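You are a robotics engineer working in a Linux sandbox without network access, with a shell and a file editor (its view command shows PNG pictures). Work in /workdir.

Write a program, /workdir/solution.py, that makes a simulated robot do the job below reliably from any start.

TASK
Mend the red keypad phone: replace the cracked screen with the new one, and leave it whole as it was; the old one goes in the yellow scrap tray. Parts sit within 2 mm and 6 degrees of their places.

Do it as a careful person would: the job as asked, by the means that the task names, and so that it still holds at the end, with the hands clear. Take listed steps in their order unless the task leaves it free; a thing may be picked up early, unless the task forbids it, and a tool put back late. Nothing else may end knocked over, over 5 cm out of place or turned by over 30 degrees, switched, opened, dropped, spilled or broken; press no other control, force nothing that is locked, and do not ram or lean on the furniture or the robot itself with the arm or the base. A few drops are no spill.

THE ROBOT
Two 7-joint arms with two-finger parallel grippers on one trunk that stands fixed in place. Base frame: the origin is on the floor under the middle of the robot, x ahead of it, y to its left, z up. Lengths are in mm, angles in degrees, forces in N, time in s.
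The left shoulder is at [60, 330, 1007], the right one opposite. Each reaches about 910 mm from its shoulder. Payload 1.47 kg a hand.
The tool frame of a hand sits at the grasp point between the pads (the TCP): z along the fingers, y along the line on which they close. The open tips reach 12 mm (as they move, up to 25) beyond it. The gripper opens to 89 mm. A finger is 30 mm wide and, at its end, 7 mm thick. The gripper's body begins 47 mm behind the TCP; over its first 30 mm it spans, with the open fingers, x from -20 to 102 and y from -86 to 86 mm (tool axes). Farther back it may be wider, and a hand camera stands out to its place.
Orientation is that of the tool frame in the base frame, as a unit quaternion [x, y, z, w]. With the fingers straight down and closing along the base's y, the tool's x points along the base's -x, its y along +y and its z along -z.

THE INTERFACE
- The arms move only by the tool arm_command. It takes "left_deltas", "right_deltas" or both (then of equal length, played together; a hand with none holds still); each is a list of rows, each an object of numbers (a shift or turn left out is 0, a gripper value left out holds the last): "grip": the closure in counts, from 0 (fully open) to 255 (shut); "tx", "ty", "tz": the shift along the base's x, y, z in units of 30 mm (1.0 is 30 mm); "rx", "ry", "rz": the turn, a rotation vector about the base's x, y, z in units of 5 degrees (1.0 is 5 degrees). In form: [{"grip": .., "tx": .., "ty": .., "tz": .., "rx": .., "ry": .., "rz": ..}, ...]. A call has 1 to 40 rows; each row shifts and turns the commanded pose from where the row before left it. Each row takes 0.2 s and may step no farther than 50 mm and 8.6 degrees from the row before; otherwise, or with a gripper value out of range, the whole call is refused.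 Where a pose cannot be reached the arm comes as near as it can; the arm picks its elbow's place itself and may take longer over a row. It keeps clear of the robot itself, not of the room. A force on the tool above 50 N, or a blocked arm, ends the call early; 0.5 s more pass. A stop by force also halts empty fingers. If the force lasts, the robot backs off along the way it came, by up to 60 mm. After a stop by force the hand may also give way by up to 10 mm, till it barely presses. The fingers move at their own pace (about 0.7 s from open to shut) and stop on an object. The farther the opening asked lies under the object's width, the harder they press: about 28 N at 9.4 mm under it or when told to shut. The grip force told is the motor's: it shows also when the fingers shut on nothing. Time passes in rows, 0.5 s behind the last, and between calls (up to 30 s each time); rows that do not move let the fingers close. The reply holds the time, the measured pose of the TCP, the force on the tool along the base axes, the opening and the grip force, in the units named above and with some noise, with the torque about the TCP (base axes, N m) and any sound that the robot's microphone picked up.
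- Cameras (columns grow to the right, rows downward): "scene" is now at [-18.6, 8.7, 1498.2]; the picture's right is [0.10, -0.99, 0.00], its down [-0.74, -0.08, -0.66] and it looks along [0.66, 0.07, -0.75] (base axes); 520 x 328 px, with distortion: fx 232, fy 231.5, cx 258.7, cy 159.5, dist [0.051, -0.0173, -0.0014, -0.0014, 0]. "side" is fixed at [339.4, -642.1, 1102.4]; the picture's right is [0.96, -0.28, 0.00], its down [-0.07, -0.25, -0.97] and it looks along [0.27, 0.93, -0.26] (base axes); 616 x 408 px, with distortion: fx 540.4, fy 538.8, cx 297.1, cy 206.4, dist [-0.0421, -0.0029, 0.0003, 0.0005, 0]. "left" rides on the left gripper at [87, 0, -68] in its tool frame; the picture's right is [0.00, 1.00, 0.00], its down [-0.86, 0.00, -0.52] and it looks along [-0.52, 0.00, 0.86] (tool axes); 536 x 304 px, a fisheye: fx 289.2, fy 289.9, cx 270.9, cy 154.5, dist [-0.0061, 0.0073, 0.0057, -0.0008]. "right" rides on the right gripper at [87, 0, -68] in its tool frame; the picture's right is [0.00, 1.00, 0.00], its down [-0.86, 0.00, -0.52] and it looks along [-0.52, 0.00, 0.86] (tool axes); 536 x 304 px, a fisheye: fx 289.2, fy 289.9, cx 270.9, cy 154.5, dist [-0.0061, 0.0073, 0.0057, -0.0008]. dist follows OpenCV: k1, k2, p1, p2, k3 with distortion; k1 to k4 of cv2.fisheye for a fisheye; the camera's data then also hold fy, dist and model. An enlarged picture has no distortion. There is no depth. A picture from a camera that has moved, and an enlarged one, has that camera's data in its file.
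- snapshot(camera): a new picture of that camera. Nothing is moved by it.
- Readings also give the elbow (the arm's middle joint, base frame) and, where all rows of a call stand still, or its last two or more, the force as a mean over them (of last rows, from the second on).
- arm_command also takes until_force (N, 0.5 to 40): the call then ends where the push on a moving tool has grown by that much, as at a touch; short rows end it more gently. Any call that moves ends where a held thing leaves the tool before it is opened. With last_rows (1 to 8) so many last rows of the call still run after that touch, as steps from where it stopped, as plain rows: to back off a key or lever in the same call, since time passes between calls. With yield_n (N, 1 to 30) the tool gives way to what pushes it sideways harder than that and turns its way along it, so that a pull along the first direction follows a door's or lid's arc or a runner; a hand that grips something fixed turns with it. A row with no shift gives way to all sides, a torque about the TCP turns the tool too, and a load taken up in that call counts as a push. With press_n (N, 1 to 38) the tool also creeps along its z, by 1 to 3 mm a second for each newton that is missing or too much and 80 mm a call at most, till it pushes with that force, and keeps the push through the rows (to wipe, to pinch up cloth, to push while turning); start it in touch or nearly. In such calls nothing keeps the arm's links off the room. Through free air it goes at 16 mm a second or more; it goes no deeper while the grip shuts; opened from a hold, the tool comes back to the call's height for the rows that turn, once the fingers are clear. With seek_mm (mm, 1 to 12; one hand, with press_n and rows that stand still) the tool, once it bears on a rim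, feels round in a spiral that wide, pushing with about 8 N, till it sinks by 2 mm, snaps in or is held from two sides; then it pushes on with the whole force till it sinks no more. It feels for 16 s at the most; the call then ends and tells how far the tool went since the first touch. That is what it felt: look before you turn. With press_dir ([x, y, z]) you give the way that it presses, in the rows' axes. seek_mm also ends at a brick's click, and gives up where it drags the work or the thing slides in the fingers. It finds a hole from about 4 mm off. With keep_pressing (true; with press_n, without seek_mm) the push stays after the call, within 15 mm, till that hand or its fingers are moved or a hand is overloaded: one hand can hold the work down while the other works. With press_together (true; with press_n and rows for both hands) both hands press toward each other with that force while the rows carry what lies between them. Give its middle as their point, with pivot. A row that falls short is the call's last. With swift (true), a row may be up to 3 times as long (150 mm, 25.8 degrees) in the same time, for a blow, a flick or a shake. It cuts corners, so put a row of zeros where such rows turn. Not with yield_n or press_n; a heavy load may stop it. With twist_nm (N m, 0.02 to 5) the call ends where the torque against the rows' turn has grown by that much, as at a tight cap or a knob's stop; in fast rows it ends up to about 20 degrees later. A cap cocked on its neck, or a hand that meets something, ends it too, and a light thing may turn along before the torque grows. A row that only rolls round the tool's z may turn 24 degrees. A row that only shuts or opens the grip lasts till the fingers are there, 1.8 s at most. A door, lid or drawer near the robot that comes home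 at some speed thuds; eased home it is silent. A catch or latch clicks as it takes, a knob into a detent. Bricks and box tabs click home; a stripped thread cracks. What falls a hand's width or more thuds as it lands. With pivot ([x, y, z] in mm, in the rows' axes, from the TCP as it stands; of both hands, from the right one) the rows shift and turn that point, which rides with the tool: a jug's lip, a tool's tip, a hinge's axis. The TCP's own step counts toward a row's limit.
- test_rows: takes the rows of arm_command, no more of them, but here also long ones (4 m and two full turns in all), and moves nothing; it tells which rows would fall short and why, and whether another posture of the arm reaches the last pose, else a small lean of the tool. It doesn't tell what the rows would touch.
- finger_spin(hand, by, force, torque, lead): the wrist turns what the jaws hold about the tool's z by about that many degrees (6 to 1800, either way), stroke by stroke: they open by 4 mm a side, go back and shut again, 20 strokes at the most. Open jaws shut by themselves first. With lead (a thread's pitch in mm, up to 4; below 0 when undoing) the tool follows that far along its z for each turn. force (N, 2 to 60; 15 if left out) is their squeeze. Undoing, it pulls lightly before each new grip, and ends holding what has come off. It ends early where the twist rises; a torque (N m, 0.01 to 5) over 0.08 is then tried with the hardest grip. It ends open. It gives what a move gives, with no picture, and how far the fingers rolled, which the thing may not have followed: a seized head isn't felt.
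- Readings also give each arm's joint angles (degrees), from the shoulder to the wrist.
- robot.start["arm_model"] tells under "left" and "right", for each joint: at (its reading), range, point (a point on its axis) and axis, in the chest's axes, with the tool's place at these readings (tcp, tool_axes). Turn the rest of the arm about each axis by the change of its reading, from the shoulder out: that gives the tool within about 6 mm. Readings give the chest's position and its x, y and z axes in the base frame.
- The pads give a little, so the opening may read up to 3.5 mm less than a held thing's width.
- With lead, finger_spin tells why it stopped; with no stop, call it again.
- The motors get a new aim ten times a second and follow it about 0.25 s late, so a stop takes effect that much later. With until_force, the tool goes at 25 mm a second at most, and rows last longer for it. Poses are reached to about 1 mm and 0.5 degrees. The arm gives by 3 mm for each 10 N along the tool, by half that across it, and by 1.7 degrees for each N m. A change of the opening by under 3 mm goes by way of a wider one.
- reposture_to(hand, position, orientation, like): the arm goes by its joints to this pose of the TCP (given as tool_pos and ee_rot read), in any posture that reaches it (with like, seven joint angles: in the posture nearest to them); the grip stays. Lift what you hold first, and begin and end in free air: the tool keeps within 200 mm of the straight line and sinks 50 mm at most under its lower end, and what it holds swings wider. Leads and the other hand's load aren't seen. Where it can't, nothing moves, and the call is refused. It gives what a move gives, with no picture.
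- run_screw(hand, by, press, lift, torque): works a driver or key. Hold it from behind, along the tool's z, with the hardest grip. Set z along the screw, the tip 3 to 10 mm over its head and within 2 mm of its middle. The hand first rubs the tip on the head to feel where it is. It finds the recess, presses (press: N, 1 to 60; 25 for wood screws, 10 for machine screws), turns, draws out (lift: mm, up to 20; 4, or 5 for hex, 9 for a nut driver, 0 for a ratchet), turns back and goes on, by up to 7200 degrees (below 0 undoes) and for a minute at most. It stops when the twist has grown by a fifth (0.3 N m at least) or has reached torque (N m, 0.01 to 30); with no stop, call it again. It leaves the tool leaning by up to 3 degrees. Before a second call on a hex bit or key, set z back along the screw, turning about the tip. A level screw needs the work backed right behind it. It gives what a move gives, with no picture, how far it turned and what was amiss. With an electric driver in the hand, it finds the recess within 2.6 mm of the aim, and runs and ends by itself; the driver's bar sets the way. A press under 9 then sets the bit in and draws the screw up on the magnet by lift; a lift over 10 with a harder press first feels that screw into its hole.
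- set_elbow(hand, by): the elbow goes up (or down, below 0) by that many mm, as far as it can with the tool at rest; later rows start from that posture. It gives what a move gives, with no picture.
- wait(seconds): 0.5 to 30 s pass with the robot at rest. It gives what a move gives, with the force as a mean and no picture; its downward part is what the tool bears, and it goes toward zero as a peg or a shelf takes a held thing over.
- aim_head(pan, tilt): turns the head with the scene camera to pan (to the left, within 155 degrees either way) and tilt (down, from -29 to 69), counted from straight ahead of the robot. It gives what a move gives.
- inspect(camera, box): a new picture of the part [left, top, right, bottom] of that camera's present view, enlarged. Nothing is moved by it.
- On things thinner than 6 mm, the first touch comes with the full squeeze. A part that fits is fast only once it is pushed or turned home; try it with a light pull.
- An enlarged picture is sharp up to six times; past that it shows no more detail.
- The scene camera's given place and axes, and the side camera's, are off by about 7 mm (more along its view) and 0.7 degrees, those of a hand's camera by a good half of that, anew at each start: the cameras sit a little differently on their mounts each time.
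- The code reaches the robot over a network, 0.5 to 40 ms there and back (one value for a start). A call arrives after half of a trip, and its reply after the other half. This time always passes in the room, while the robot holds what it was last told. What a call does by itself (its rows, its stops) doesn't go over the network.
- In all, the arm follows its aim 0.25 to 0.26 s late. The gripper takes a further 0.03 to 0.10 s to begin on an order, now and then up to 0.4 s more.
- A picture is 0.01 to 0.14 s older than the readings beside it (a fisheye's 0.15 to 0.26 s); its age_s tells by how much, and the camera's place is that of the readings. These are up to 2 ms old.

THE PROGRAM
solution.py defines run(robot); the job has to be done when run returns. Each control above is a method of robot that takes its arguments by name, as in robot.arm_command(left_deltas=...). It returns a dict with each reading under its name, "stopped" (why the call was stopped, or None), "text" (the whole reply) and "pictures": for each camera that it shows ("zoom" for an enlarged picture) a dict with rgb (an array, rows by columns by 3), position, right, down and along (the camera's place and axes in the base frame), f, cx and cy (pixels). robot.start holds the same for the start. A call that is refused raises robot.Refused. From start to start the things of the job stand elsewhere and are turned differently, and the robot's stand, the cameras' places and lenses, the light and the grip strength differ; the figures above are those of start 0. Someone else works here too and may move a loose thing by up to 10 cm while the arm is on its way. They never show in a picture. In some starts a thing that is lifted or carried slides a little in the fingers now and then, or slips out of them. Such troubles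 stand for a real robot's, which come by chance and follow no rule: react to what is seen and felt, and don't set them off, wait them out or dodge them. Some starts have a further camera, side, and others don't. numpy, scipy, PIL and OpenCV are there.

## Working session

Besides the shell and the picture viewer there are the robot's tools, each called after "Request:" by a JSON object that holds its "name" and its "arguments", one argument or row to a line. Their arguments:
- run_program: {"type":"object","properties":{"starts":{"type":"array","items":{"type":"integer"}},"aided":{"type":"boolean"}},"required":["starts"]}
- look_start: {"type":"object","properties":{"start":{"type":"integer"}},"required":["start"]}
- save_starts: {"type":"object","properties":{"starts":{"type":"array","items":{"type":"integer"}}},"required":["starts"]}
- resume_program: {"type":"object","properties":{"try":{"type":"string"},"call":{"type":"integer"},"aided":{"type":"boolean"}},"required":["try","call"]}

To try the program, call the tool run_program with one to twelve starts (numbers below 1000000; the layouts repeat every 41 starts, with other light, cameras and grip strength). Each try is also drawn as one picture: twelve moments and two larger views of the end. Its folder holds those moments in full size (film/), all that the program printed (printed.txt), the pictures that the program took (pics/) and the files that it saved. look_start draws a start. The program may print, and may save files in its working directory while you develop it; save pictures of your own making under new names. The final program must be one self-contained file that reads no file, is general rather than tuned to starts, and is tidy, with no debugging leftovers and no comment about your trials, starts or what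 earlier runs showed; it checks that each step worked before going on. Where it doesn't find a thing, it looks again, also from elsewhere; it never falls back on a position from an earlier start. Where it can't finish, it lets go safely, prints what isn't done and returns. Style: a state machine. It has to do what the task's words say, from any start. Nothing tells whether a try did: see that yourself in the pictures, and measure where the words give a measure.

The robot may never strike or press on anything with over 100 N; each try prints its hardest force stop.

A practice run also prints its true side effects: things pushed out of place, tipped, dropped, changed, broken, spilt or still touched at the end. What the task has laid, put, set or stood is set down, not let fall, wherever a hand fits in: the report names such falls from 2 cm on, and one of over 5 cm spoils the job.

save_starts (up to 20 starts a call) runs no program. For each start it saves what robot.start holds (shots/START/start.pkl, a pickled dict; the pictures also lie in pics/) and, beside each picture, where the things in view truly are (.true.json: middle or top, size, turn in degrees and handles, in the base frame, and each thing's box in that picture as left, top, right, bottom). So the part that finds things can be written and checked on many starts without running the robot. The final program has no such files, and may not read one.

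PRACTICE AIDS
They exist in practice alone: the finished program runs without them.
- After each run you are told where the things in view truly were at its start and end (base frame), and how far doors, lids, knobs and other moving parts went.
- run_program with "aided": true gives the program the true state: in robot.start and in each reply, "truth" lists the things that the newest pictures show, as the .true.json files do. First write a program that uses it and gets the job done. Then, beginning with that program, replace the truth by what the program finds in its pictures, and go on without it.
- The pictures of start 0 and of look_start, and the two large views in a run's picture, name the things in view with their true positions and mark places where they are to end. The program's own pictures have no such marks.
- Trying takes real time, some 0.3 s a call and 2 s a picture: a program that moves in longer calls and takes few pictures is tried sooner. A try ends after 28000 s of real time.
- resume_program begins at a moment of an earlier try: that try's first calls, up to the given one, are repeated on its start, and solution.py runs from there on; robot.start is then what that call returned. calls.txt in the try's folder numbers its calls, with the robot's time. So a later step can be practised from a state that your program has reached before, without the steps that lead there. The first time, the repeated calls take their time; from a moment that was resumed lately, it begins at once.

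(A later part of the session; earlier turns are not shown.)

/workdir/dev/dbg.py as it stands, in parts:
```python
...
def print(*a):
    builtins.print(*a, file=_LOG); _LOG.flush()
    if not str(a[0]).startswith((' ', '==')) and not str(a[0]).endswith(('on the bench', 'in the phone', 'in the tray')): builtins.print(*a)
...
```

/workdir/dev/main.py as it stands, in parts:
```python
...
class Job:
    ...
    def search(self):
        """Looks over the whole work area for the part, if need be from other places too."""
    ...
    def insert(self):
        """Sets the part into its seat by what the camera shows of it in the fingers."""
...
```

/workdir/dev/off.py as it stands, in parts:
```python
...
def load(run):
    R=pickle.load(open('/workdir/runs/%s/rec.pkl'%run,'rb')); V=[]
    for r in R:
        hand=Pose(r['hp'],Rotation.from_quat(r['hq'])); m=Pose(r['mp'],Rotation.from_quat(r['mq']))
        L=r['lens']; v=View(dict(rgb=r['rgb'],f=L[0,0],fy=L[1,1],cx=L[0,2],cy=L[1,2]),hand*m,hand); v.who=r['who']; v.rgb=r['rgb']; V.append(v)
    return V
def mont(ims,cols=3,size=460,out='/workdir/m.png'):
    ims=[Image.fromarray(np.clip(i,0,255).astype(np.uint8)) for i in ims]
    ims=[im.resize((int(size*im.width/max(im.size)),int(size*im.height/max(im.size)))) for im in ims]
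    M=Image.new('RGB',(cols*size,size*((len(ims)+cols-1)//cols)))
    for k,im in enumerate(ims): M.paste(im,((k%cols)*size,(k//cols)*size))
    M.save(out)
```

Request:
{"name": "run_program", "arguments": {
  "starts": [14,17,18,19],
  "aided": true
}}

```text
start 14: the program ran to its end; ended at 681 s after 647 calls; force stops 0; side effects: none; picture: runs/026_start14/film.png
truly, at the start (base frame, mm): new screen middle [494.0, 115.0, 742.0], turned -72.0 degrees; red front shell middle [650.0, 160.0, 760.0], turned -90.0 degrees; red battery cover middle [650.0, 160.0, 768.0], turned -90.0 degrees; yellow scrap tray top [614.0, 28.0, 744.0], turned -1.0 degrees; kitchen scale tare button middle [464.0, -305.0, 797.0], slid to -0.0 (shut 0.0, open 2.0); kitchen scale middle [550.0, -250.0, 787.0], turned -90.0 degrees; yellow scrap tray middle [614.0, 28.0, 752.0], turned -1.0 degrees
truly, at the end (base frame, mm): new screen middle [494.0, 115.0, 742.0], turned -72.0 degrees; green keypad board middle [635.0, 256.0, 743.0], turned -90.0 degrees; small white battery middle [635.0, 325.0, 743.0], turned -90.0 degrees; red front shell middle [650.0, 160.0, 760.0], turned -90.0 degrees; black inner frame middle [495.0, 220.0, 748.0], turned -90.0 degrees; red battery cover middle [492.0, 304.0, 749.0], turned -90.0 degrees; cracked screen middle [641.0, 104.0, 749.0], turned -90.0 degrees; yellow scrap tray top [616.0, 31.0, 744.0], turned 0.0 degrees; kitchen scale tare button middle [464.0, -305.0, 797.0], slid to -0.0 (shut 0.0, open 2.0); yellow scrap tray middle [616.0, 31.0, 752.0], turned 0.0 degrees; kitchen scale middle [550.0, -250.0, 787.0], turned -90.0 degrees; phone leaflet middle [946.0, 141.0, 873.0], turned -101.0 degrees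; top left small parts cabinet drawer middle [754.0, -230.0, 1026.0], slid to 0.0 (shut 0.0, open 125.0); second left small parts cabinet drawer middle [754.0, -230.0, 953.0], slid to 0.0 (shut 0.0, open 125.0); third left small parts cabinet drawer middle [754.0, -230.0, 880.0], slid to 0.0 (shut 0.0, open 125.0); top second small parts cabinet drawer middle [851.0, -230.0, 1026.0], slid to 0.0 (shut 0.0, open 125.0)
truly, parts that move: kitchen scale tare button slides from 0 (shut) to 2 (open) mm: -0 at the start, -0 to -0 on the way, -0 at the end; top left drawer slides from 0 (shut) to 280 (open) mm: 0 at the start, 0 to 0 on the way, 0 at the end; top left small parts cabinet drawer slides from 0 (shut) to 125 (open) mm: 0 at the start, 0 to 0 on the way, 0 at the end; second left small parts cabinet drawer slides from 0 (shut) to 125 (open) mm: 0 at the start, 0 to 0 on the way, 0 at the end; third left small parts cabinet drawer slides from 0 (shut) to 125 (open) mm: 0 at the start, 0 to 0 on the way, 0 at the end; top second small parts cabinet drawer slides from 0 (shut) to 125 (open) mm: 0 at the start, 0 to 0 on the way, 0 at the end
phone found at [650.1 160.1 740.1]
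cover: slipped out of the fingers
battery: slipped out of the fingers
battery: the fingers found no hold
inner frame: slipped out of the fingers
board: slipped out of the fingers
cracked screen: slipped out of the fingers
cracked screen: the fingers found no hold
cracked screen: the fingers found no hold
cracked screen: no longer where it was
cracked screen: no longer where it was
cracked screen: no longer where it was
cracked screen: no longer where it was
cracked screen: no longer where it was
cracked screen: no longer where it was
cracked screen: no longer where it was
cracked screen: no longer where it was
cracked screen: no longer where it was
giving up: the cracked screen could not be brought to the tray
not done: cracked screen to the tray
not done: new screen to the phone
not done: board to the phone
not done: inner frame to the phone
not done: battery to the phone
not done: cover to the phone
END 680.8 132 real 949 cpu 78

start 17: the program ran to its end; ended at 727 s after 872 calls; force stops 0; side effects: none; picture: runs/026_start17/film.png
truly, at the start (base frame, mm): new screen middle [620.0, -57.0, 742.0], turned -95.0 degrees; red front shell middle [700.0, 160.0, 760.0], turned -90.0 degrees; red battery cover middle [700.0, 160.0, 768.0], turned -90.0 degrees; yellow scrap tray top [720.0, -5.0, 744.0], turned -90.0 degrees; kitchen scale tare button middle [514.0, -305.0, 797.0], slid to -0.0 (shut 0.0, open 2.0); kitchen scale middle [600.0, -250.0, 787.0], turned -90.0 degrees; yellow scrap tray middle [720.0, -5.0, 752.0], turned -90.0 degrees; third left small parts cabinet drawer middle [805.0, -230.0, 880.0], slid to 0.0 (shut 0.0, open 125.0); top left drawer middle [575.0, -316.0, 649.0], slid to 0.0 (shut 0.0, open 280.0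); bottom left small parts cabinet drawer middle [805.0, -230.0, 807.0], slid to 0.0 (shut 0.0, open 125.0)
truly, at the end (base frame, mm): new screen middle [620.0, -57.0, 742.0], turned -95.0 degrees; green keypad board middle [684.0, 257.0, 743.0], turned -90.0 degrees; small white battery middle [686.0, 328.0, 743.0], turned -90.0 degrees; red front shell middle [700.0, 160.0, 760.0], turned -90.0 degrees; black inner frame middle [548.0, 220.0, 748.0], turned -90.0 degrees; red battery cover middle [545.0, 305.0, 749.0], turned -90.0 degrees; cracked screen middle [733.0, 97.0, 748.0], turned -108.0 degrees; yellow scrap tray top [720.0, -5.0, 744.0], turned -90.0 degrees; phone leaflet middle [951.0, 163.0, 873.0], turned -75.0 degrees; kitchen scale tare button middle [514.0, -305.0, 797.0], slid to -0.0 (shut 0.0, open 2.0); yellow scrap tray middle [720.0, -5.0, 752.0], turned -90.0 degrees; kitchen scale middle [600.0, -250.0, 787.0], turned -90.0 degrees; top left small parts cabinet drawer middle [805.0, -230.0, 1026.0], slid to 0.0 (shut 0.0, open 125.0); second left small parts cabinet drawer middle [805.0, -230.0, 953.0], slid to 0.0 (shut 0.0, open 125.0); top second small parts cabinet drawer middle [902.0, -230.0, 1026.0], slid to 0.0 (shut 0.0, open 125.0); third left small parts cabinet drawer middle [805.0, -230.0, 880.0], slid to 0.0 (shut 0.0, open 125.0)
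truly, parts that move: kitchen scale tare button slides from 0 (shut) to 2 (open) mm: -0 at the start, -0 to -0 on the way, -0 at the end; third left small parts cabinet drawer slides from 0 (shut) to 125 (open) mm: 0 at the start, 0 to 0 on the way, 0 at the end; top left drawer slides from 0 (shut) to 280 (open) mm: 0 at the start, 0 to 0 on the way, 0 at the end; bottom left small parts cabinet drawer slides from 0 (shut) to 125 (open) mm: 0 at the start, 0 to 0 on the way, 0 at the end; top left small parts cabinet drawer slides from 0 (shut) to 125 (open) mm: 0 at the start, 0 to 0 on the way, 0 at the end; second left small parts cabinet drawer slides from 0 (shut) to 125 (open) mm: 0 at the start, 0 to 0 on the way, 0 at the end; top second small parts cabinet drawer slides from 0 (shut) to 125 (open) mm: 0 at the start, 0 to 0 on the way, 0 at the end
phone found at [700.3 159.9 740. ]
cover: slipped out of the fingers
battery: slipped out of the fingers
inner frame: slipped out of the fingers
board: slipped out of the fingers
cracked screen: slipped out of the fingers
cracked screen: the fingers found no hold
cracked screen: the fingers found no hold
cracked screen: the fingers found no hold
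cracked screen: the fingers found no hold
cracked screen: the fingers found no hold
cracked screen: the fingers found no hold
cracked screen: the fingers found no hold
cracked screen: the fingers found no hold
cracked screen: the fingers found no hold
cracked screen: the fingers found no hold
cracked screen: the fingers found no hold
giving up: the cracked screen could not be brought to the tray
not done: cracked screen to the tray
not done: new screen to the phone
not done: board to the phone
not done: inner frame to the phone
not done: battery to the phone
not done: cover to the phone
END 726.5 132 real 1098 cpu 71

start 18: the program ran to its end; ended at 1208 s after 1151 calls; force stops 0; side effects: none; picture: runs/026_start18/film.png
truly, at the start (base frame, mm): new screen middle [553.0, 102.0, 742.0], turned -64.0 degrees; red front shell middle [700.0, 160.0, 760.0], turned -90.0 degrees; red battery cover middle [700.0, 160.0, 768.0], turned -90.0 degrees; yellow scrap tray top [720.0, -5.0, 744.0], turned -90.0 degrees; kitchen scale middle [600.0, -250.0, 787.0], turned -90.0 degrees; kitchen scale tare button middle [514.0, -305.0, 797.0], slid to -0.0 (shut 0.0, open 2.0); yellow scrap tray middle [720.0, -5.0, 752.0], turned -90.0 degrees
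truly, at the end (base frame, mm): new screen middle [723.0, 159.0, 759.0], turned -90.0 degrees; red front shell middle [700.0, 160.0, 760.0], turned -90.0 degrees; red battery cover middle [700.0, 160.0, 768.0], turned -90.0 degrees; cracked screen middle [721.0, -7.0, 746.0], turned -90.0 degrees; yellow scrap tray top [720.0, -5.0, 744.0], turned -90.0 degrees; phone leaflet middle [907.0, 147.0, 873.0], turned -92.0 degrees; kitchen scale tare button middle [514.0, -305.0, 797.0], slid to -0.0 (shut 0.0, open 2.0); yellow scrap tray middle [720.0, -5.0, 752.0], turned -90.0 degrees; kitchen scale middle [600.0, -250.0, 787.0], turned -90.0 degrees; third left small parts cabinet drawer middle [804.0, -230.0, 880.0], slid to 0.0 (shut 0.0, open 125.0)
truly, parts that move: kitchen scale tare button slides from 0 (shut) to 2 (open) mm: -0 at the start, -0 to -0 on the way, -0 at the end; top left drawer slides from 0 (shut) to 280 (open) mm: 0 at the start, 0 to 0 on the way, 0 at the end; lower left drawer slides from 0 (shut) to 280 (open) mm: 0 at the start, 0 to 0 on the way, 0 at the end; third left small parts cabinet drawer slides from 0 (shut) to 125 (open) mm: 0 at the start, 0 to 0 on the way, 0 at the end
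phone found at [700.2 159.8 739.5]
cover: slipped out of the fingers
battery: slipped out of the fingers
battery: the fingers found no hold
inner frame: slipped out of the fingers
board: slipped out of the fingers
board: the fingers found no hold
board: the fingers found no hold
board: the fingers found no hold
board: the fingers found no hold
board: the fingers found no hold
board: the fingers found no hold
cracked screen: slipped out of the fingers
new screen: slipped out of the fingers
new screen: slipped out of the fingers
board: slipped out of the fingers
board: did not go home
inner frame: slipped out of the fingers
battery: slipped out of the fingers
battery: the fingers found no hold
cover: slipped out of the fingers
the phone is mended
END 1207.5 208 real 1691 cpu 130

start 19: the program ran to its end; ended at 362 s after 243 calls; force stops 0; side effects: none; picture: runs/026_start19/film.png
truly, at the start (base frame, mm): new screen middle [446.0, 127.0, 742.0], turned -78.0 degrees; red front shell middle [600.0, 160.0, 760.0], turned -90.0 degrees; red battery cover middle [600.0, 160.0, 768.0], turned -90.0 degrees; yellow scrap tray top [568.0, 27.0, 744.0], turned -179.0 degrees; top left small parts cabinet drawer middle [704.0, -230.0, 1026.0], slid to 0.0 (shut 0.0, open 125.0); kitchen scale middle [500.0, -250.0, 787.0], turned -90.0 degrees; second left small parts cabinet drawer middle [704.0, -230.0, 953.0], slid to 0.0 (shut 0.0, open 125.0); kitchen scale tare button middle [414.0, -305.0, 797.0], slid to -0.0 (shut 0.0, open 2.0); third left small parts cabinet drawer middle [704.0, -230.0, 880.0], slid to 0.0 (shut 0.0, open 125.0); yellow scrap tray middle [568.0, 27.0, 752.0], turned -179.0 degrees; bottom left small parts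 cabinet drawer middle [704.0, -230.0, 807.0], slid to 0.0 (shut 0.0, open 125.0); top second small parts cabinet drawer middle [801.0, -230.0, 1026.0], slid to 0.0 (shut 0.0, open 125.0); second second small parts cabinet drawer middle [801.0, -230.0, 953.0], slid to 0.0 (shut 0.0, open 125.0); third second small parts cabinet drawer middle [801.0, -230.0, 880.0], slid to 0.0 (shut 0.0, open 125.0); phone leaflet middle [819.0, 168.0, 873.0], turned -79.0 degrees; bottom second small parts cabinet drawer middle [801.0, -230.0, 807.0], slid to 0.0 (shut 0.0, open 125.0)
truly, at the end (base frame, mm): new screen middle [446.0, 127.0, 742.0], turned -78.0 degrees; small white battery middle [585.0, 252.0, 743.0], turned 98.0 degrees; red front shell middle [600.0, 160.0, 760.0], turned -90.0 degrees; black inner frame middle [600.0, 160.0, 765.0], turned -90.0 degrees; red battery cover middle [446.0, 304.0, 749.0], turned -90.0 degrees; yellow scrap tray top [568.0, 27.0, 744.0], turned -179.0 degrees; kitchen scale tare button middle [414.0, -305.0, 797.0], slid to -0.0 (shut 0.0, open 2.0); phone leaflet middle [819.0, 168.0, 873.0], turned -79.0 degrees; yellow scrap tray middle [568.0, 27.0, 752.0], turned -179.0 degrees; kitchen scale middle [500.0, -250.0, 787.0], turned -90.0 degrees; top left small parts cabinet drawer middle [704.0, -230.0, 1026.0], slid to 0.0 (shut 0.0, open 125.0); second left small parts cabinet drawer middle [704.0, -230.0, 953.0], slid to 0.0 (shut 0.0, open 125.0); third left small parts cabinet drawer middle [704.0, -230.0, 880.0], slid to 0.0 (shut 0.0, open 125.0); top second small parts cabinet drawer middle [801.0, -230.0, 1026.0], slid to 0.0 (shut 0.0, open 125.0); bottom left small parts cabinet drawer middle [704.0, -230.0, 807.0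], slid to 0.0 (shut 0.0, open 125.0); second second small parts cabinet drawer middle [801.0, -230.0, 953.0], slid to 0.0 (shut 0.0, open 125.0)
truly, parts that move: top left small parts cabinet drawer slides from 0 (shut) to 125 (open) mm: 0 at the start, 0 to 0 on the way, 0 at the end; second left small parts cabinet drawer slides from 0 (shut) to 125 (open) mm: 0 at the start, 0 to 0 on the way, 0 at the end; kitchen scale tare button slides from 0 (shut) to 2 (open) mm: -0 at the start, -0 to -0 on the way, -0 at the end; third left small parts cabinet drawer slides from 0 (shut) to 125 (open) mm: 0 at the start, 0 to 0 on the way, 0 at the end; bottom left small parts cabinet drawer slides from 0 (shut) to 125 (open) mm: 0 at the start, 0 to 0 on the way, 0 at the end; top second small parts cabinet drawer slides from 0 (shut) to 125 (open) mm: 0 at the start, 0 to 0 on the way, 0 at the end; second second small parts cabinet drawer slides from 0 (shut) to 125 (open) mm: 0 at the start, 0 to 0 on the way, 0 at the end; third second small parts cabinet drawer slides from 0 (shut) to 125 (open) mm: 0 at the start, 0 to 0 on the way, 0 at the end
phone found at [600.2 159.8 740.3]
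cover: slipped out of the fingers
battery: slipped out of the fingers
giving up: the battery is not to be seen
not done: battery to the bench
not done: inner frame to the bench
not done: board to the bench
not done: cracked screen to the tray
not done: new screen to the phone
not done: board to the phone
not done: inner frame to the phone
not done: battery to the phone
not done: cover to the phone
END 362.4 60 real 571 cpu 137
```

```bash
cd /workdir && cat dev/off.py; for s in 14 17 19; do echo "######## $s"; n=$(grep -n INJECT runs/026_start$s/log.txt | tail -1 | cut -d: -f1); sed -n "$n,+75p" runs/026_start$s/log.txt | cut -c1-200; done
```

```text
import sys,pickle,numpy as np
sys.path.insert(0,'/workdir/dev')
from main import *
from PIL import Image
np.set_printoptions(precision=2,suppress=True,linewidth=200)
def load(run):
    R=pickle.load(open('/workdir/runs/%s/rec.pkl'%run,'rb')); V=[]
    for r in R:
        hand=Pose(r['hp'],Rotation.from_quat(r['hq'])); m=Pose(r['mp'],Rotation.from_quat(r['mq']))
        L=r['lens']; v=View(dict(rgb=r['rgb'],f=L[0,0],fy=L[1,1],cx=L[0,2],cy=L[1,2]),hand*m,hand); v.who=r['who']; v.rgb=r['rgb']; V.append(v)
    return V
def mont(ims,cols=3,size=460,out='/workdir/m.png'):
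    ims=[Image.fromarray(np.clip(i,0,255).astype(np.uint8)) for i in ims]
    ims=[im.resize((int(size*im.width/max(im.size)),int(size*im.height/max(im.size)))) for im in ims]
    M=Image.new('RGB',(cols*size,size*((len(ims)+cols-1)//cols)))
    for k,im in enumerate(ims): M.paste(im,((k%cols)*size,(k//cols)*size))
    M.save(out)
######## 14
  INJECT cracked screen at [ -6.24 -64.62  34.  ]
== recover t=407 elbow_y<=225 [30.5, 39.5, -13.1, 91.8, 31.0, 48.1, -90.0]
cracked screen: slipped out of the fingers
== look t=408 elbow_y<=228 [30.6, 37.6, -13.5, 91.6, 29.9, 50.0, -89.0]
    fit locate 1 [78] None 
    scan discover cracked screen 0.74 [638.8  107.45 738.72] r[50.    0.    0.01]
    fit discover 1 [78] [640.71 103.68 746.11] r[22.01  0.53 -0.44] d [ -0.23  -1.53  -0.88 -10.49   0.19   0.66]
    fit locate 1 [79] [640.56 103.72 745.97] r[21.58  1.29 -0.51] d [-0.15 -0.02 -0.15 -0.43  0.73 -0.22]
    fit locate 2 [79, 80] [640.74 103.67 746.53] r[21.45  0.49 -0.52] d [ 0.16  0.16  0.54 -0.12 -0.78  0.14]
== judge t=420 elbow_y<=231 [58.0, 28.0, -43.2, 112.9, 25.5, 39.1, 1.0]
    pose [640.74 103.67 746.53] r[21.45  0.49 -0.52] seat 
    truth cracked screen [641.0, 102.0, 749.0] -90.0 21
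    scan find_tray scrap tray 0.68 [613.75  26.15 740.13] r[0.   0.   0.02]
== grasp t=423 elbow_y<=282 [67.0, 8.0, -53.0, 88.9, 4.4, 76.8, 14.2]
    posture [67.0, 8.0, -53.0, 89.0, 4.3, 76.8, 14.2] -> [39.0, 42.4, -20.2, 77.6, 8.8, 65.2, -70.8]
    fit grasp 3 [79, 80, 82] [640.7  103.64 746.39] r[21.36  0.11 -0.34] d [-0.03 -0.08 -0.11 -0.1  -0.35  0.25]
      ! t=433.6 [641.3  87.5 789. ] F [-0.2, -0.6, 1.5] w 50.8 ['touch']
      ! t=434.6 [640.9  87.4 788.9] F [-1.0, -0.4, 2.0] w 51.3 ['touch']
    fit grasp 1 [83] [640.6  103.66 746.3 ] r[21.26  0.03 -0.23] d [-0.1  -0.02 -0.1  -0.09 -0.05  0.12]
cracked screen: the fingers found no hold
== look t=437 elbow_y<=280 [38.2, 43.6, -18.8, 81.3, 8.1, 59.4, -70.6]
    fit locate 1 [84] [640.66 103.58 746.35] r[21.6   0.63 -0.42] d [-0.05 -0.07 -0.02  0.24  0.5  -0.17]
    fit locate 2 [84, 85] [640.75 103.58 746.53] r[21.7   0.45 -0.42] d [ 0.1   0.07  0.17  0.1  -0.18  0.03]
== judge t=444 elbow_y<=215 [54.9, 26.6, -39.5, 113.1, 21.7, 38.2, 3.7]
    pose [640.75 103.58 746.53] r[21.7   0.45 -0.42] seat 
    truth cracked screen [641.0, 102.0, 749.0] -90.0 21
    scan find_tray scrap tray 0.68 [613.46  25.82 740.13] r[0.   0.   0.02]
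== grasp t=448 elbow_y<=287 [59.7, 6.7, -44.9, 89.1, 2.6, 76.7, 15.1]
    posture [59.7, 6.7, -44.9, 89.1, 2.6, 76.6, 15.1] -> [37.5, 40.4, -19.3, 80.9, 12.3, 62.1, -73.7]
    fit grasp 3 [84, 85, 87] [640.7  103.52 746.3 ] r[21.32  0.25 -0.31] d [-0.05 -0.14 -0.2  -0.38 -0.17  0.14]
      ! t=458.7 [642.7  89.5 788. ] F [-0.5, 0.4, 1.4] w 51.2 ['touch']
      ! t=459.8 [642.8  89.5 788. ] F [-0.1, 1.5, 1.6] w 50.6 ['touch']
    fit grasp 1 [88] [640.67 103.72 746.46] r[21.26  0.11 -0.17] d [-0.03  0.24  0.08 -0.06 -0.12  0.17]
cracked screen: the fingers found no hold
== look t=463 elbow_y<=289 [35.6, 42.1, -17.3, 83.5, 12.4, 57.0, -74.7]
    fit locate 1 [89] [639.9  103.87 744.19] r[22.33  4.26 -0.44] d [-0.8  -0.45 -2.09  1.01  3.9  -0.86]
    fit locate 2 [89, 90] [640.72 103.65 746.6 ] r[22.42  1.2  -0.55] d [ 0.64  0.72  2.37  0.1  -3.01  0.49]
== judge t=470 elbow_y<=214 [54.9, 26.7, -39.7, 113.5, 22.9, 37.8, 2.7]
    pose [640.72 103.65 746.6 ] r[22.42  1.2  -0.55] seat 
    truth cracked screen [641.0, 102.0, 749.0] -90.0 21
    scan find_tray scrap tray 0.68 [614.71  27.24 740.13] r[0.   0.   0.02]
== grasp t=473 elbow_y<=292 [60.7, 6.1, -45.4, 89.5, 2.1, 76.7, 15.7]
    posture [60.7, 6.1, -45.4, 89.5, 2.1, 76.7, 15.7] -> [38.7, 43.8, -20.0, 75.1, 8.2, 67.3, -70.2]
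    fit grasp 3 [89, 90, 92] [640.74 103.54 746.35] r[21.76  0.63 -0.46] d [ 0.02 -0.19 -0.19 -0.65 -0.55  0.19]
      ! t=484.0 [642.6  86.1 789.7] F [-0.5, 0.0, 1.4] w 51.4 ['touch']
      ! t=485.1 [641.9  86.6 789.1] F [-0.2, -0.1, 0.5] w 50.9 ['touch']
    fit grasp 1 [93] None 
cracked screen: no longer where it was
== look t=487 elbow_y<=292 [38.0, 44.0, -18.5, 80.0, 7.6, 61.1, -70.1]
    fit locate 1 [94] [639.53 104.05 743.76] r[22.68  5.15 -0.52] d [-1.18 -0.5  -2.6   0.92  4.41 -0.9 ]
    fit locate 2 [94, 95] [640.45 103.95 746.64] r[24.07  1.97 -1.25] d [ 0.66  1.04  2.76  1.43 -3.22 -0.02]
== judge t=494 elbow_y<=214 [54.8, 26.5, -39.2, 113.6, 22.4, 38.0, 3.1]
    pose [640.45 103.95 746.64] r[24.07  1.97 -1.25] seat 
    truth cracked screen [641.0, 102.0, 749.0] -90.0 21
    scan find_tray scrap tray 0.68 [614.88  27.82 740.13] r[0.   0.   0.02]
== grasp t=498 elbow_y<=285 [60.0, 7.0, -44.9, 88.8, 2.5, 76.9, 15.3]
    posture [60.0, 7.0, -44.9, 88.8, 2.5, 76.9, 15.3] -> [38.5, 45.4, -19.5, 72.0, 6.7, 70.1, -70.1]
    fit grasp 3 [94, 95, 97] [640.64 103.78 746.39] r[23.06  0.26 -0.62] d [ 0.2  -0.26 -0.15 -1.01 -1.54  0.95]
      ! t=507.4 [641.9  85.5 789.9] F [0.0, 0.4, 1.3] w 50.9 ['touch']
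      ! t=508.4 [641.4  85.4 789.5] F [0.8, 1.3, 2.3] w 50.9 ['touch']
    fit grasp 1 [98] None 
cracked screen: no longer where it was
== look t=511 elbow_y<=285 [38.0, 45.0, -18.3, 78.3, 6.2, 62.1, -69.3]
    fit locate 1 [99] [639.22 104.45 743.46] r[25.54  7.53 -1.11] d [-1.4  -0.55 -2.96  2.47  6.98 -1.92]
    fit locate 2 [99, 100] [640.61 103.74 746.69] r[22.72  1.24 -0.62] d [ 0.94  0.81  3.37 -2.82 -6.05  1.68]
== judge t=518 elbow_y<=216 [52.9, 25.7, -37.1, 114.1, 20.5, 37.0, 4.5]
    pose [640.61 103.74 746.69] r[22.72  1.24 -0.62] seat 
    truth cracked screen [641.0, 102.0, 749.0] -90.0 21
    scan find_tray scrap tray 0.68 [614.    27.77 740.13] r[0.   0.   0.02]
== grasp t=522 elbow_y<=287 [59.6, 6.7, -44.0, 89.0, 2.3, 76.6, 16.0]
    posture [59.6, 6.7, -44.0, 89.0, 2.3, 76.6, 16.0] -> [38.4, 43.7, -19.3, 75.1, 7.2, 67.4, -69.7]
    fit grasp 3 [99, 100, 102] [640.67 103.78 746.49] r[22.97  0.4  -0.6 ] d [ 0.07 -0.04 -0.2   0.26 -0.81  0.18]
      ! t=532.5 [642.3  85.3 789.8] F [0.4, 0.1, 1.6] w 50.9 ['touch']
      ! t=533.5 [642.4  85.7 789.8] F [-0.5, 0.1, 1.2] w 51.1 ['touch']
    fit grasp 1 [103] None 
cracked screen: no longer where it was
######## 17
  INJECT cracked screen at [ 22.53 -34.76  33.63]
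== recover t=393 elbow_y<=266 [14.0, 54.3, 1.0, 64.8, 16.6, 57.8, -84.2]
cracked screen: slipped out of the fingers
== look t=394 elbow_y<=262 [15.2, 52.6, -1.2, 64.5, 18.2, 60.0, -84.4]
    fit locate 1 [74] None 
    scan discover cracked screen 0.77 [733.57  96.97 749.98] r[  0.     0.   -12.05]
    fit discover 1 [74] [733.3   97.99 745.6 ] r[ 14.58   1.71 -17.67] d [ 0.14 -0.57 -0.5  -3.86 -0.62  0.25]
    fit locate 2 [74, 75] [733.39  97.95 746.25] r[ 14.42   2.09 -17.64] d [ 0.06  0.15  0.64 -0.21  0.35 -0.02]
== judge t=404 elbow_y<=263 [37.6, 40.9, -28.1, 87.1, 20.8, 47.6, 3.9]
    pose [733.39  97.95 746.25] r[ 14.42   2.09 -17.64] seat 
    truth cracked screen [733.0, 97.0, 748.0] -108.0 14
    scan find_tray scrap tray 0.66 [721.64  -7.78 739.98] r[0.   0.   0.13]
== grasp t=408 elbow_y<=284 [48.5, 8.6, -33.7, 87.5, 1.1, 72.1, 15.5]
    can_reach False left hand would fall short: row 14 (row 14: the arm is stretched; short by 13.0 mm and 4.0 degrees; no clear posture reaches the last pose from here; it does with the tool turned b
    can_reach False left hand would fall short: row 14 (row 14: the arm is stretched; short by 9.0 mm and 3.0 degrees; no clear posture reaches the last pose from here; it does with the tool turned by
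    can_reach False left hand would fall short: row 13, 14, 15 (row 13: the arm is stretched; short by 21.0 mm and 6.0 degrees; no clear posture reaches the last pose from here; it does with the tool 
    can_reach False left hand would fall short: row 10 (row 10: the arm is stretched; short by 13.0 mm and 2.0 degrees; no clear posture reaches the last pose from here; it does with the tool turned b
    can_reach False left hand would fall short: row 10 (row 10: the arm is stretched; short by 13.0 mm and 2.0 degrees; no clear posture reaches the last pose from here; it does with the tool turned b
    can_reach False left hand would fall short: row 10 (row 10: the arm is stretched; short by 28.0 mm and 6.0 degrees; no clear posture reaches the last pose from here; it does with the tool turned b
    can_reach False left hand would fall short: row 4 (row 4: the arm is stretched; short by 21.0 mm and 2.0 degrees; no clear posture reaches the last pose from here; it does with the tool turned by 
    can_reach False left hand would fall short: row 4, 5, 6 (row 4: the arm is stretched; short by 17.0 mm and 2.0 degrees; no clear posture reaches the last pose from here)
    fit grasp 3 [74, 75, 77] [733.28  97.82 745.95] r[ 13.73   1.88 -17.64] d [-0.05 -0.23 -0.26 -0.66 -0.31  0.03]
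    aligned [-0.27 -0.27 -0.34 -0.04 -0.24  0.21]
      ! t=422.5 [731.4  90.2 778.4] F [-0.1, 0.0, 0.9] w 44.0 ['touch']
      ! t=423.8 [731.1  90.6 778.3] F [-0.5, 0.2, 0.1] w 44.0 ['touch']
    fit grasp 1 [78] [733.22  97.85 745.87] r[ 13.91   1.91 -17.73] d [-0.06 -0.01 -0.08  0.18  0.05 -0.1 ]
cracked screen: the fingers found no hold
== look t=426 elbow_y<=284 [41.7, 51.5, -26.6, 78.4, 8.6, 39.2, 1.1]
    fit locate 1 [79] [733.3  98.  745.7] r[ 13.86   2.12 -17.7 ] d [-0.02  0.12 -0.28  0.1   0.25 -0.08]
    fit locate 2 [79, 80] [733.33  98.02 745.76] r[ 14.09   2.27 -17.7 ] d [ 0.02  0.04  0.05  0.21  0.18 -0.02]
== judge t=432 elbow_y<=220 [35.0, 40.0, -24.7, 88.1, 17.6, 45.9, 5.9]
    pose [733.33  98.02 745.76] r[ 14.09   2.27 -17.7 ] seat 
    truth cracked screen [733.0, 97.0, 748.0] -108.0 14
    scan find_tray scrap tray 0.65 [721.91  -7.64 739.98] r[0.   0.   0.13]
== grasp t=435 elbow_y<=291 [46.7, 7.9, -31.4, 88.5, 0.4, 71.1, 16.1]
    can_reach False left hand would fall short: row 14 (row 14: the arm is stretched; short by 15.0 mm and 4.0 degrees; no clear posture reaches the last pose from here; it does with the tool turned b
    can_reach False left hand would fall short: row 14 (row 14: the arm is stretched; short by 12.0 mm and 4.0 degrees; no clear posture reaches the last pose from here; it does with the tool turned b
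    can_reach False left hand would fall short: row 13, 14, 15 (row 13: the arm is stretched; short by 17.0 mm and 5.0 degrees; no clear posture reaches the last pose from here; it does with the tool 
    can_reach False left hand would fall short: row 10 (row 10: the arm is stretched; short by 14.0 mm and 3.0 degrees; no clear posture reaches the last pose from here; it does with the tool turned b
    can_reach False left hand would fall short: row 10 (row 10: the arm is stretched; short by 15.0 mm and 3.0 degrees; no clear posture reaches the last pose from here; it does with the tool turned b
    can_reach False left hand would fall short: row 10 (row 10: the arm is stretched; short by 29.0 mm and 6.0 degrees; no clear posture reaches the last pose from here; it does with the tool turned b
    can_reach False left hand would fall short: row 4 (row 4: the arm is stretched; short by 18.0 mm and 1.0 degrees; no clear posture reaches the last pose from here; it does with the tool turned by 
    can_reach False left hand would fall short: row 4, 5, 6 (row 4: the arm is stretched; short by 13.0 mm and 2.0 degrees; no clear posture reaches the last pose from here)
    fit grasp 3 [79, 80, 82] [733.31  98.   745.77] r[ 14.07   2.11 -17.68] d [-0.02 -0.02  0.01  0.   -0.15  0.04]
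    aligned [-0.37  0.63  0.03  0.16 -0.06  0.01]
      ! t=450.8 [731.2  90.5 778.1] F [-1.1, -0.3, 0.8] w 44.0 ['touch']
      ! t=452.1 [731.1  90.5 778.1] F [-0.5, -0.3, 0.3] w 44.0 ['touch']
    fit grasp 1 [83] [732.93  97.94 745.8 ] r[ 14.21   2.1  -17.71] d [-0.34 -0.17  0.05  0.13  0.01 -0.03]
cracked screen: the fingers found no hold
== look t=454 elbow_y<=286 [39.3, 50.8, -23.2, 78.3, 4.3, 39.0, 3.1]
    fit locate 1 [84] [733.16  98.12 745.86] r[ 14.39   2.   -17.68] d [-0.19  0.08  0.07  0.33 -0.06  0.01]
    fit locate 2 [84, 85] [733.37  98.09 746.62] r[ 14.71   1.84 -17.64] d [ 0.16  0.22  0.74  0.33 -0.11  0.07]
== judge t=461 elbow_y<=229 [32.0, 39.2, -20.7, 88.0, 14.5, 45.5, 7.5]
    pose [733.37  98.09 746.62] r[ 14.71   1.84 -17.64] seat 
    truth cracked screen [733.0, 97.0, 748.0] -108.0 14
    scan find_tray scrap tray 0.66 [721.52  -7.57 739.98] r[0.   0.   0.13]
== grasp t=465 elbow_y<=294 [40.2, 7.2, -24.1, 89.0, -0.8, 70.8, 16.6]
    can_reach False left hand would fall short: row 14 (row 14: the arm is stretched; short by 10.0 mm and 3.0 degrees; no clear posture reaches the last pose from here; it does with the tool turned b
    can_reach False left hand would fall short: row 14 (row 14: the arm is stretched; short by 10.0 mm and 3.0 degrees; no clear posture reaches the last pose from here; it does with the tool turned b
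    can_reach False left hand would fall short: row 13, 14, 15 (row 13: the arm is stretched; short by 17.0 mm and 5.0 degrees; no clear posture reaches the last pose from here; it does with the tool 
    can_reach False left hand would fall short: row 10 (row 10: the arm is stretched; short by 10.0 mm and 2.0 degrees; no clear posture reaches the last pose from here; it does with the tool turned b
    can_reach False left hand would fall short: row 10 (row 10: the arm is stretched; short by 11.0 mm and 2.0 degrees; no clear posture reaches the last pose from here; it does with the tool turned b
    can_reach False left hand would fall short: row 10 (row 10: the arm is stretched; short by 27.0 mm and 5.0 degrees; no clear posture reaches the last pose from here; it does with the tool turned b
    can_reach False left hand would fall short: row 4 (row 4: the arm is stretched; short by 18.0 mm and 1.0 degrees; no clear posture reaches the last pose from here; it does with the tool turned by 
    can_reach False left hand would fall short: row 4, 5, 6 (row 4: the arm is stretched; short by 11.0 mm and 1.0 degrees; no clear posture reaches the last pose from here)
    fit grasp 3 [84, 85, 87] [733.25  97.91 746.13] r[ 14.04   1.76 -17.65] d [-0.03 -0.32 -0.43 -0.65 -0.18 -0.01]
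    aligned [ 0.04  0.29 -0.24  0.04  0.18 -0.22]
      ! t=479.9 [730.7  90.3 778.2] F [-0.8, -0.7, -0.1] w 44.0 ['touch']
      ! t=481.2 [730.5  90.4 778.1] F [0.1, 0.4, 0.1] w 44.0 ['touch']
    fit grasp 1 [88] [732.87  97.74 745.82] r[ 14.17   1.86 -17.75] d [-0.29 -0.34 -0.26  0.12  0.11 -0.11]
cracked screen: the fingers found no hold
== look t=484 elbow_y<=294 [37.0, 49.9, -19.8, 78.8, -0.1, 38.3, 6.0]
    fit locate 1 [89] [733.03  98.12 745.56] r[ 13.93   2.11 -17.71] d [-0.23 -0.01 -0.6  -0.16  0.32 -0.1 ]
    fit locate 2 [89, 90] [733.27  98.11 746.03] r[ 14.22   2.21 -17.69] d [0.21 0.17 0.46 0.27 0.15 0.01]
== judge t=490 elbow_y<=236 [28.8, 38.9, -16.8, 87.4, 11.0, 46.0, 9.1]
    pose [733.27  98.11 746.03] r[ 14.22   2.21 -17.69] seat 
######## 19
  INJECT battery at [-14.53  43.64  40.04]
== recover t=155 elbow_y<=287 [16.3, 24.8, -5.1, 112.2, 3.2, 43.1, 9.1]
battery: slipped out of the fingers
== look t=156 elbow_y<=289 [16.4, 22.6, -5.3, 111.5, 2.9, 45.9, 9.3]
    fit locate 1 [30] None 
    scan discover battery 0.78 [535.03 200.08 757.65] r[ 48.3  -15.7  -33.68]
    fit discover 1 [30] None 
    fit discover 1 [30] None 
    fit discover 1 [30] None 
    fit discover 1 [30] None 
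    fit discover 1 [30] None 
    fit locate 1 [31] None 
    scan discover battery 0.73 [590.53 257.3  742.66] r[49.81  5.23 11.21]
    fit discover 1 [31] None 
    fit discover 1 [31] None 
    fit discover 1 [31] None 
    fit discover 1 [31] None 
    fit discover 1 [31] None 
== search t=163 elbow_y<=307 [18.1, 9.6, -7.0, 129.9, -1.6, 30.9, 12.6]
    truth small white battery [585.0, 252.0, 743.0] 98.0 180
    scan find_tray scrap tray 0.70 [567.43  24.31 740.28] r[0. 0. 0.]
    scan search battery 0.79 [ 613.61 -129.67  765.28] r[  0.   0. 110.]
    fit locate 1 [33] None 
    scan discover battery 0.77 [335.71 -19.73 782.19] r[-42.27  33.02 -70.82]
    fit discover 1 [33] None 
    fit discover 1 [33] None 
    fit discover 1 [33] None 
    fit discover 1 [33] None 
    fit discover 1 [33] None 
    posture [42.3, 8.9, 20.2, 124.5, -17.1, 43.5, 74.3] -> [80.2, 9.2, -18.7, 124.6, -8.5, 42.6, 68.0]
    fit locate 1 [34] None 
    scan discover battery 0.68 [ 372.35 -168.77  761.49] r[ 49.67  -6.98 -14.96]
    fit discover 1 [34] None 
    fit discover 1 [34] None 
    fit discover 1 [34] None 
    fit discover 1 [34] None 
    fit discover 1 [34] None 
    fit locate 1 [35] None 
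    scan discover battery 0.73 [594.06 251.22 753.9 ] r[-49.37  -9.6   20.58]
    fit discover 1 [35] None 
    fit discover 1 [35] None 
    fit discover 1 [35] None 
    fit discover 1 [35] None 
    fit discover 1 [35] None 
    fit locate 1 [36] None 
    scan discover battery 0.73 [594.11 251.37 753.76] r[-49.37  -9.6   20.58]
    fit discover 1 [36] None 
    fit discover 1 [36] None 
    fit discover 1 [36] None 
    fit discover 1 [36] None 
    fit discover 1 [36] None 
    fit locate 1 [37] None 
    scan discover battery 0.62 [517.97 181.12 749.26] r[ 24.74  -4.36 -19.68]
    fit discover 1 [37] None 
    fit discover 1 [37] None 
    fit discover 1 [37] None 
    fit discover 1 [37] None 
    fit discover 1 [37] None 
    fit locate 1 [38] None 
    scan discover battery 0.61 [512.52 174.02 734.4 ] r[ 49.48  -8.72 -18.7 ]
    fit discover 1 [38] None 
    fit discover 1 [38] None 
    fit discover 1 [38] None 
    fit discover 1 [38] None 
    fit discover 1 [38] None 
    scan find_tray scrap tray 0.79 [568.12  26.72 740.28] r[0. 0. 0.]
    scan search battery 0.80 [ 499.72 -150.99  742.28] r[  0.   0. 100.]
    fit locate 1 [40] None 
    scan discover battery 0.78 [337.44 -35.61 739.33] r[-34.05 -29.6  -93.56]
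    fit discover 1 [40] None 
    fit discover 1 [40] None 
    fit discover 1 [40] None 
    fit discover 1 [40] None 
    fit discover 1 [40] None 
    fit locate 1 [41] None 
    scan discover battery 0.67 [ 320.55 -149.72  745.23] r[25.   -0.44 -1.96]
```

```bash
cd /workdir && python3 - <<'E'
import sys; sys.path.insert(0,'dev')
from off import *
a=load('026_start14'); b=load('026_start17'); c=load('026_start19')
mont([a[78].rgb,a[83].rgb,a[81].rgb,b[74].rgb,b[78].rgb,c[31].rgb],3,480)
E
```

```text
(no output)
```

View /workdir/m.png

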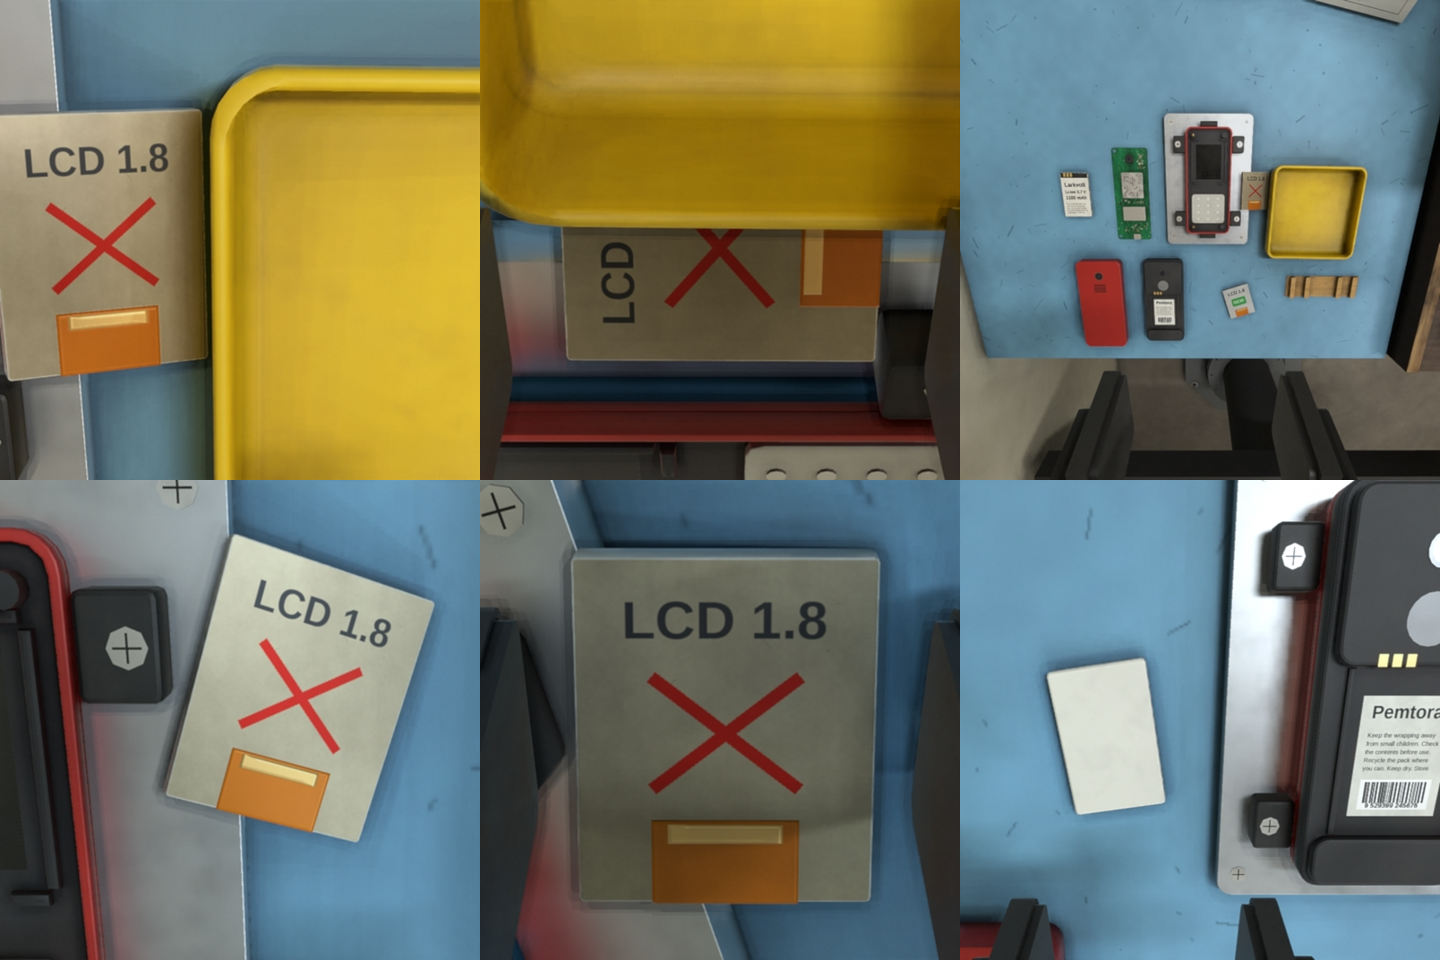

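```bash
cd /workdir && grep -n -E "INJECT|truth|no hold|longer" runs/026_start18/log.txt | sed -n 1,60p | cut -c1-150; python3 - <<'E'
import sys,re; sys.path.insert(0,'dev')
from off import *
L=open('runs/026_start18/log.txt').read().split('\n')
idx=[]
for i,l in enumerate(L):
    if 'no hold' in l:
        for j in range(i,0,-1):
            m=re.search(r'fit grasp 1 \[(\d+)\]',L[j])
            if m: idx.append(int(m.group(1))); break
print(idx)
a=load('026_start18')
mont([a[idx[0]-3].rgb,a[idx[0]].rgb,a[idx[1]-3].rgb,a[idx[1]].rgb,a[idx[2]].rgb,a[idx[5]].rgb,a[idx[6]+2].rgb,a[idx[6]+4].rgb],4,400)
E
```

```text
15:    truth red battery cover [700.0, 160.0, 768.0] -90.0 0
27:  INJECT cover at [-15.94  13.01  42.87]
40:    truth red battery cover [691.0, 204.0, 768.0] -62.0 30
63:    truth red battery cover [545.0, 307.0, 749.0] -90.0 0
70:    truth small white battery [686.0, 160.0, 772.0] -90.0 0
81:  INJECT battery at [-14.77  55.38  40.79]
91:    truth small white battery [685.0, 242.0, 743.0] -72.0 0
98:battery: the fingers found no hold
104:    truth small white battery [685.0, 242.0, 743.0] -72.0 0
127:    truth small white battery [687.0, 328.0, 743.0] -90.0 0
134:    truth black inner frame [700.0, 160.0, 765.0] -90.0 0
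145:  INJECT inner frame at [-54.27  21.73  36.86]
156:    truth black inner frame [634.0, 181.0, 762.0] -82.0 20
178:    truth black inner frame [548.0, 220.0, 748.0] -90.0 0
185:    truth green keypad board [700.0, 160.0, 764.0] -90.0 0
196:  INJECT board at [-10.66  68.79  33.51]
206:    truth green keypad board [689.0, 238.0, 743.0] -91.0 0
213:board: the fingers found no hold
219:    truth green keypad board [689.0, 238.0, 743.0] -91.0 0
226:board: the fingers found no hold
232:    truth green keypad board [689.0, 238.0, 743.0] -91.0 0
240:board: the fingers found no hold
246:    truth green keypad board [689.0, 238.0, 743.0] -91.0 0
255:board: the fingers found no hold
261:    truth green keypad board [689.0, 238.0, 743.0] -91.0 0
270:board: the fingers found no hold
276:    truth green keypad board [689.0, 238.0, 743.0] -91.0 0
286:board: the fingers found no hold
292:    truth green keypad board [689.0, 238.0, 743.0] -91.0 0
316:    truth green keypad board [686.0, 257.0, 743.0] -90.0 0
323:    truth cracked screen [723.0, 160.0, 759.0] -90.0 0
334:  INJECT cracked screen at [ 22.04 -70.61  33.98]
345:    truth cracked screen [723.0, 82.0, 742.0] -90.0 0
369:    truth cracked screen [721.0, -7.0, 746.0] -90.0 0
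374:    truth new screen [553.0, 102.0, 742.0] -64.0 0
381:    truth new screen [553.0, 102.0, 742.0] -64.0 0
391:  INJECT new screen at [-57.95 -28.11  33.97]
409:    truth new screen [619.0, 129.0, 753.0] -113.0 24
443:    truth new screen [583.0, 147.0, 742.0] -81.0 0
467:    truth new screen [723.0, 159.0, 759.0] -90.0 0
474:    truth green keypad board [686.0, 257.0, 743.0] -90.0 0
485:  INJECT board at [-8.51 59.22 33.55]
496:    truth green keypad board [693.0, 221.0, 751.0] -90.0 24
529:    truth green keypad board [700.0, 160.0, 764.0] -90.0 0
537:    truth black inner frame [548.0, 220.0, 748.0] -90.0 0
547:  INJECT inner frame at [-59.12  23.31  36.05]
558:    truth black inner frame [642.0, 183.0, 763.0] -84.0 20
589:    truth black inner frame [700.0, 160.0, 765.0] -90.0 0
596:    truth small white battery [687.0, 328.0, 743.0] -90.0 0
607:  INJECT battery at [-13.66  80.55  41.  ]
617:    truth small white battery [687.0, 234.0, 743.0] -87.0 0
624:battery: the fingers found no hold
630:    truth small white battery [687.0, 234.0, 743.0] -87.0 0
653:    truth small white battery [686.0, 252.0, 743.0] -90.0 0
678:    truth small white battery [686.0, 159.0, 772.0] -90.0 0
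685:    truth red battery cover [545.0, 307.0, 749.0] -90.0 0
695:  INJECT cover at [-12.36  11.7   43.26]
706:    truth red battery cover [693.0, 175.0, 778.0] -83.0 17
737:    truth red battery cover [700.0, 160.0, 768.0] -90.0 0
[32, 65, 69, 73, 77, 81, 85, 177]
```

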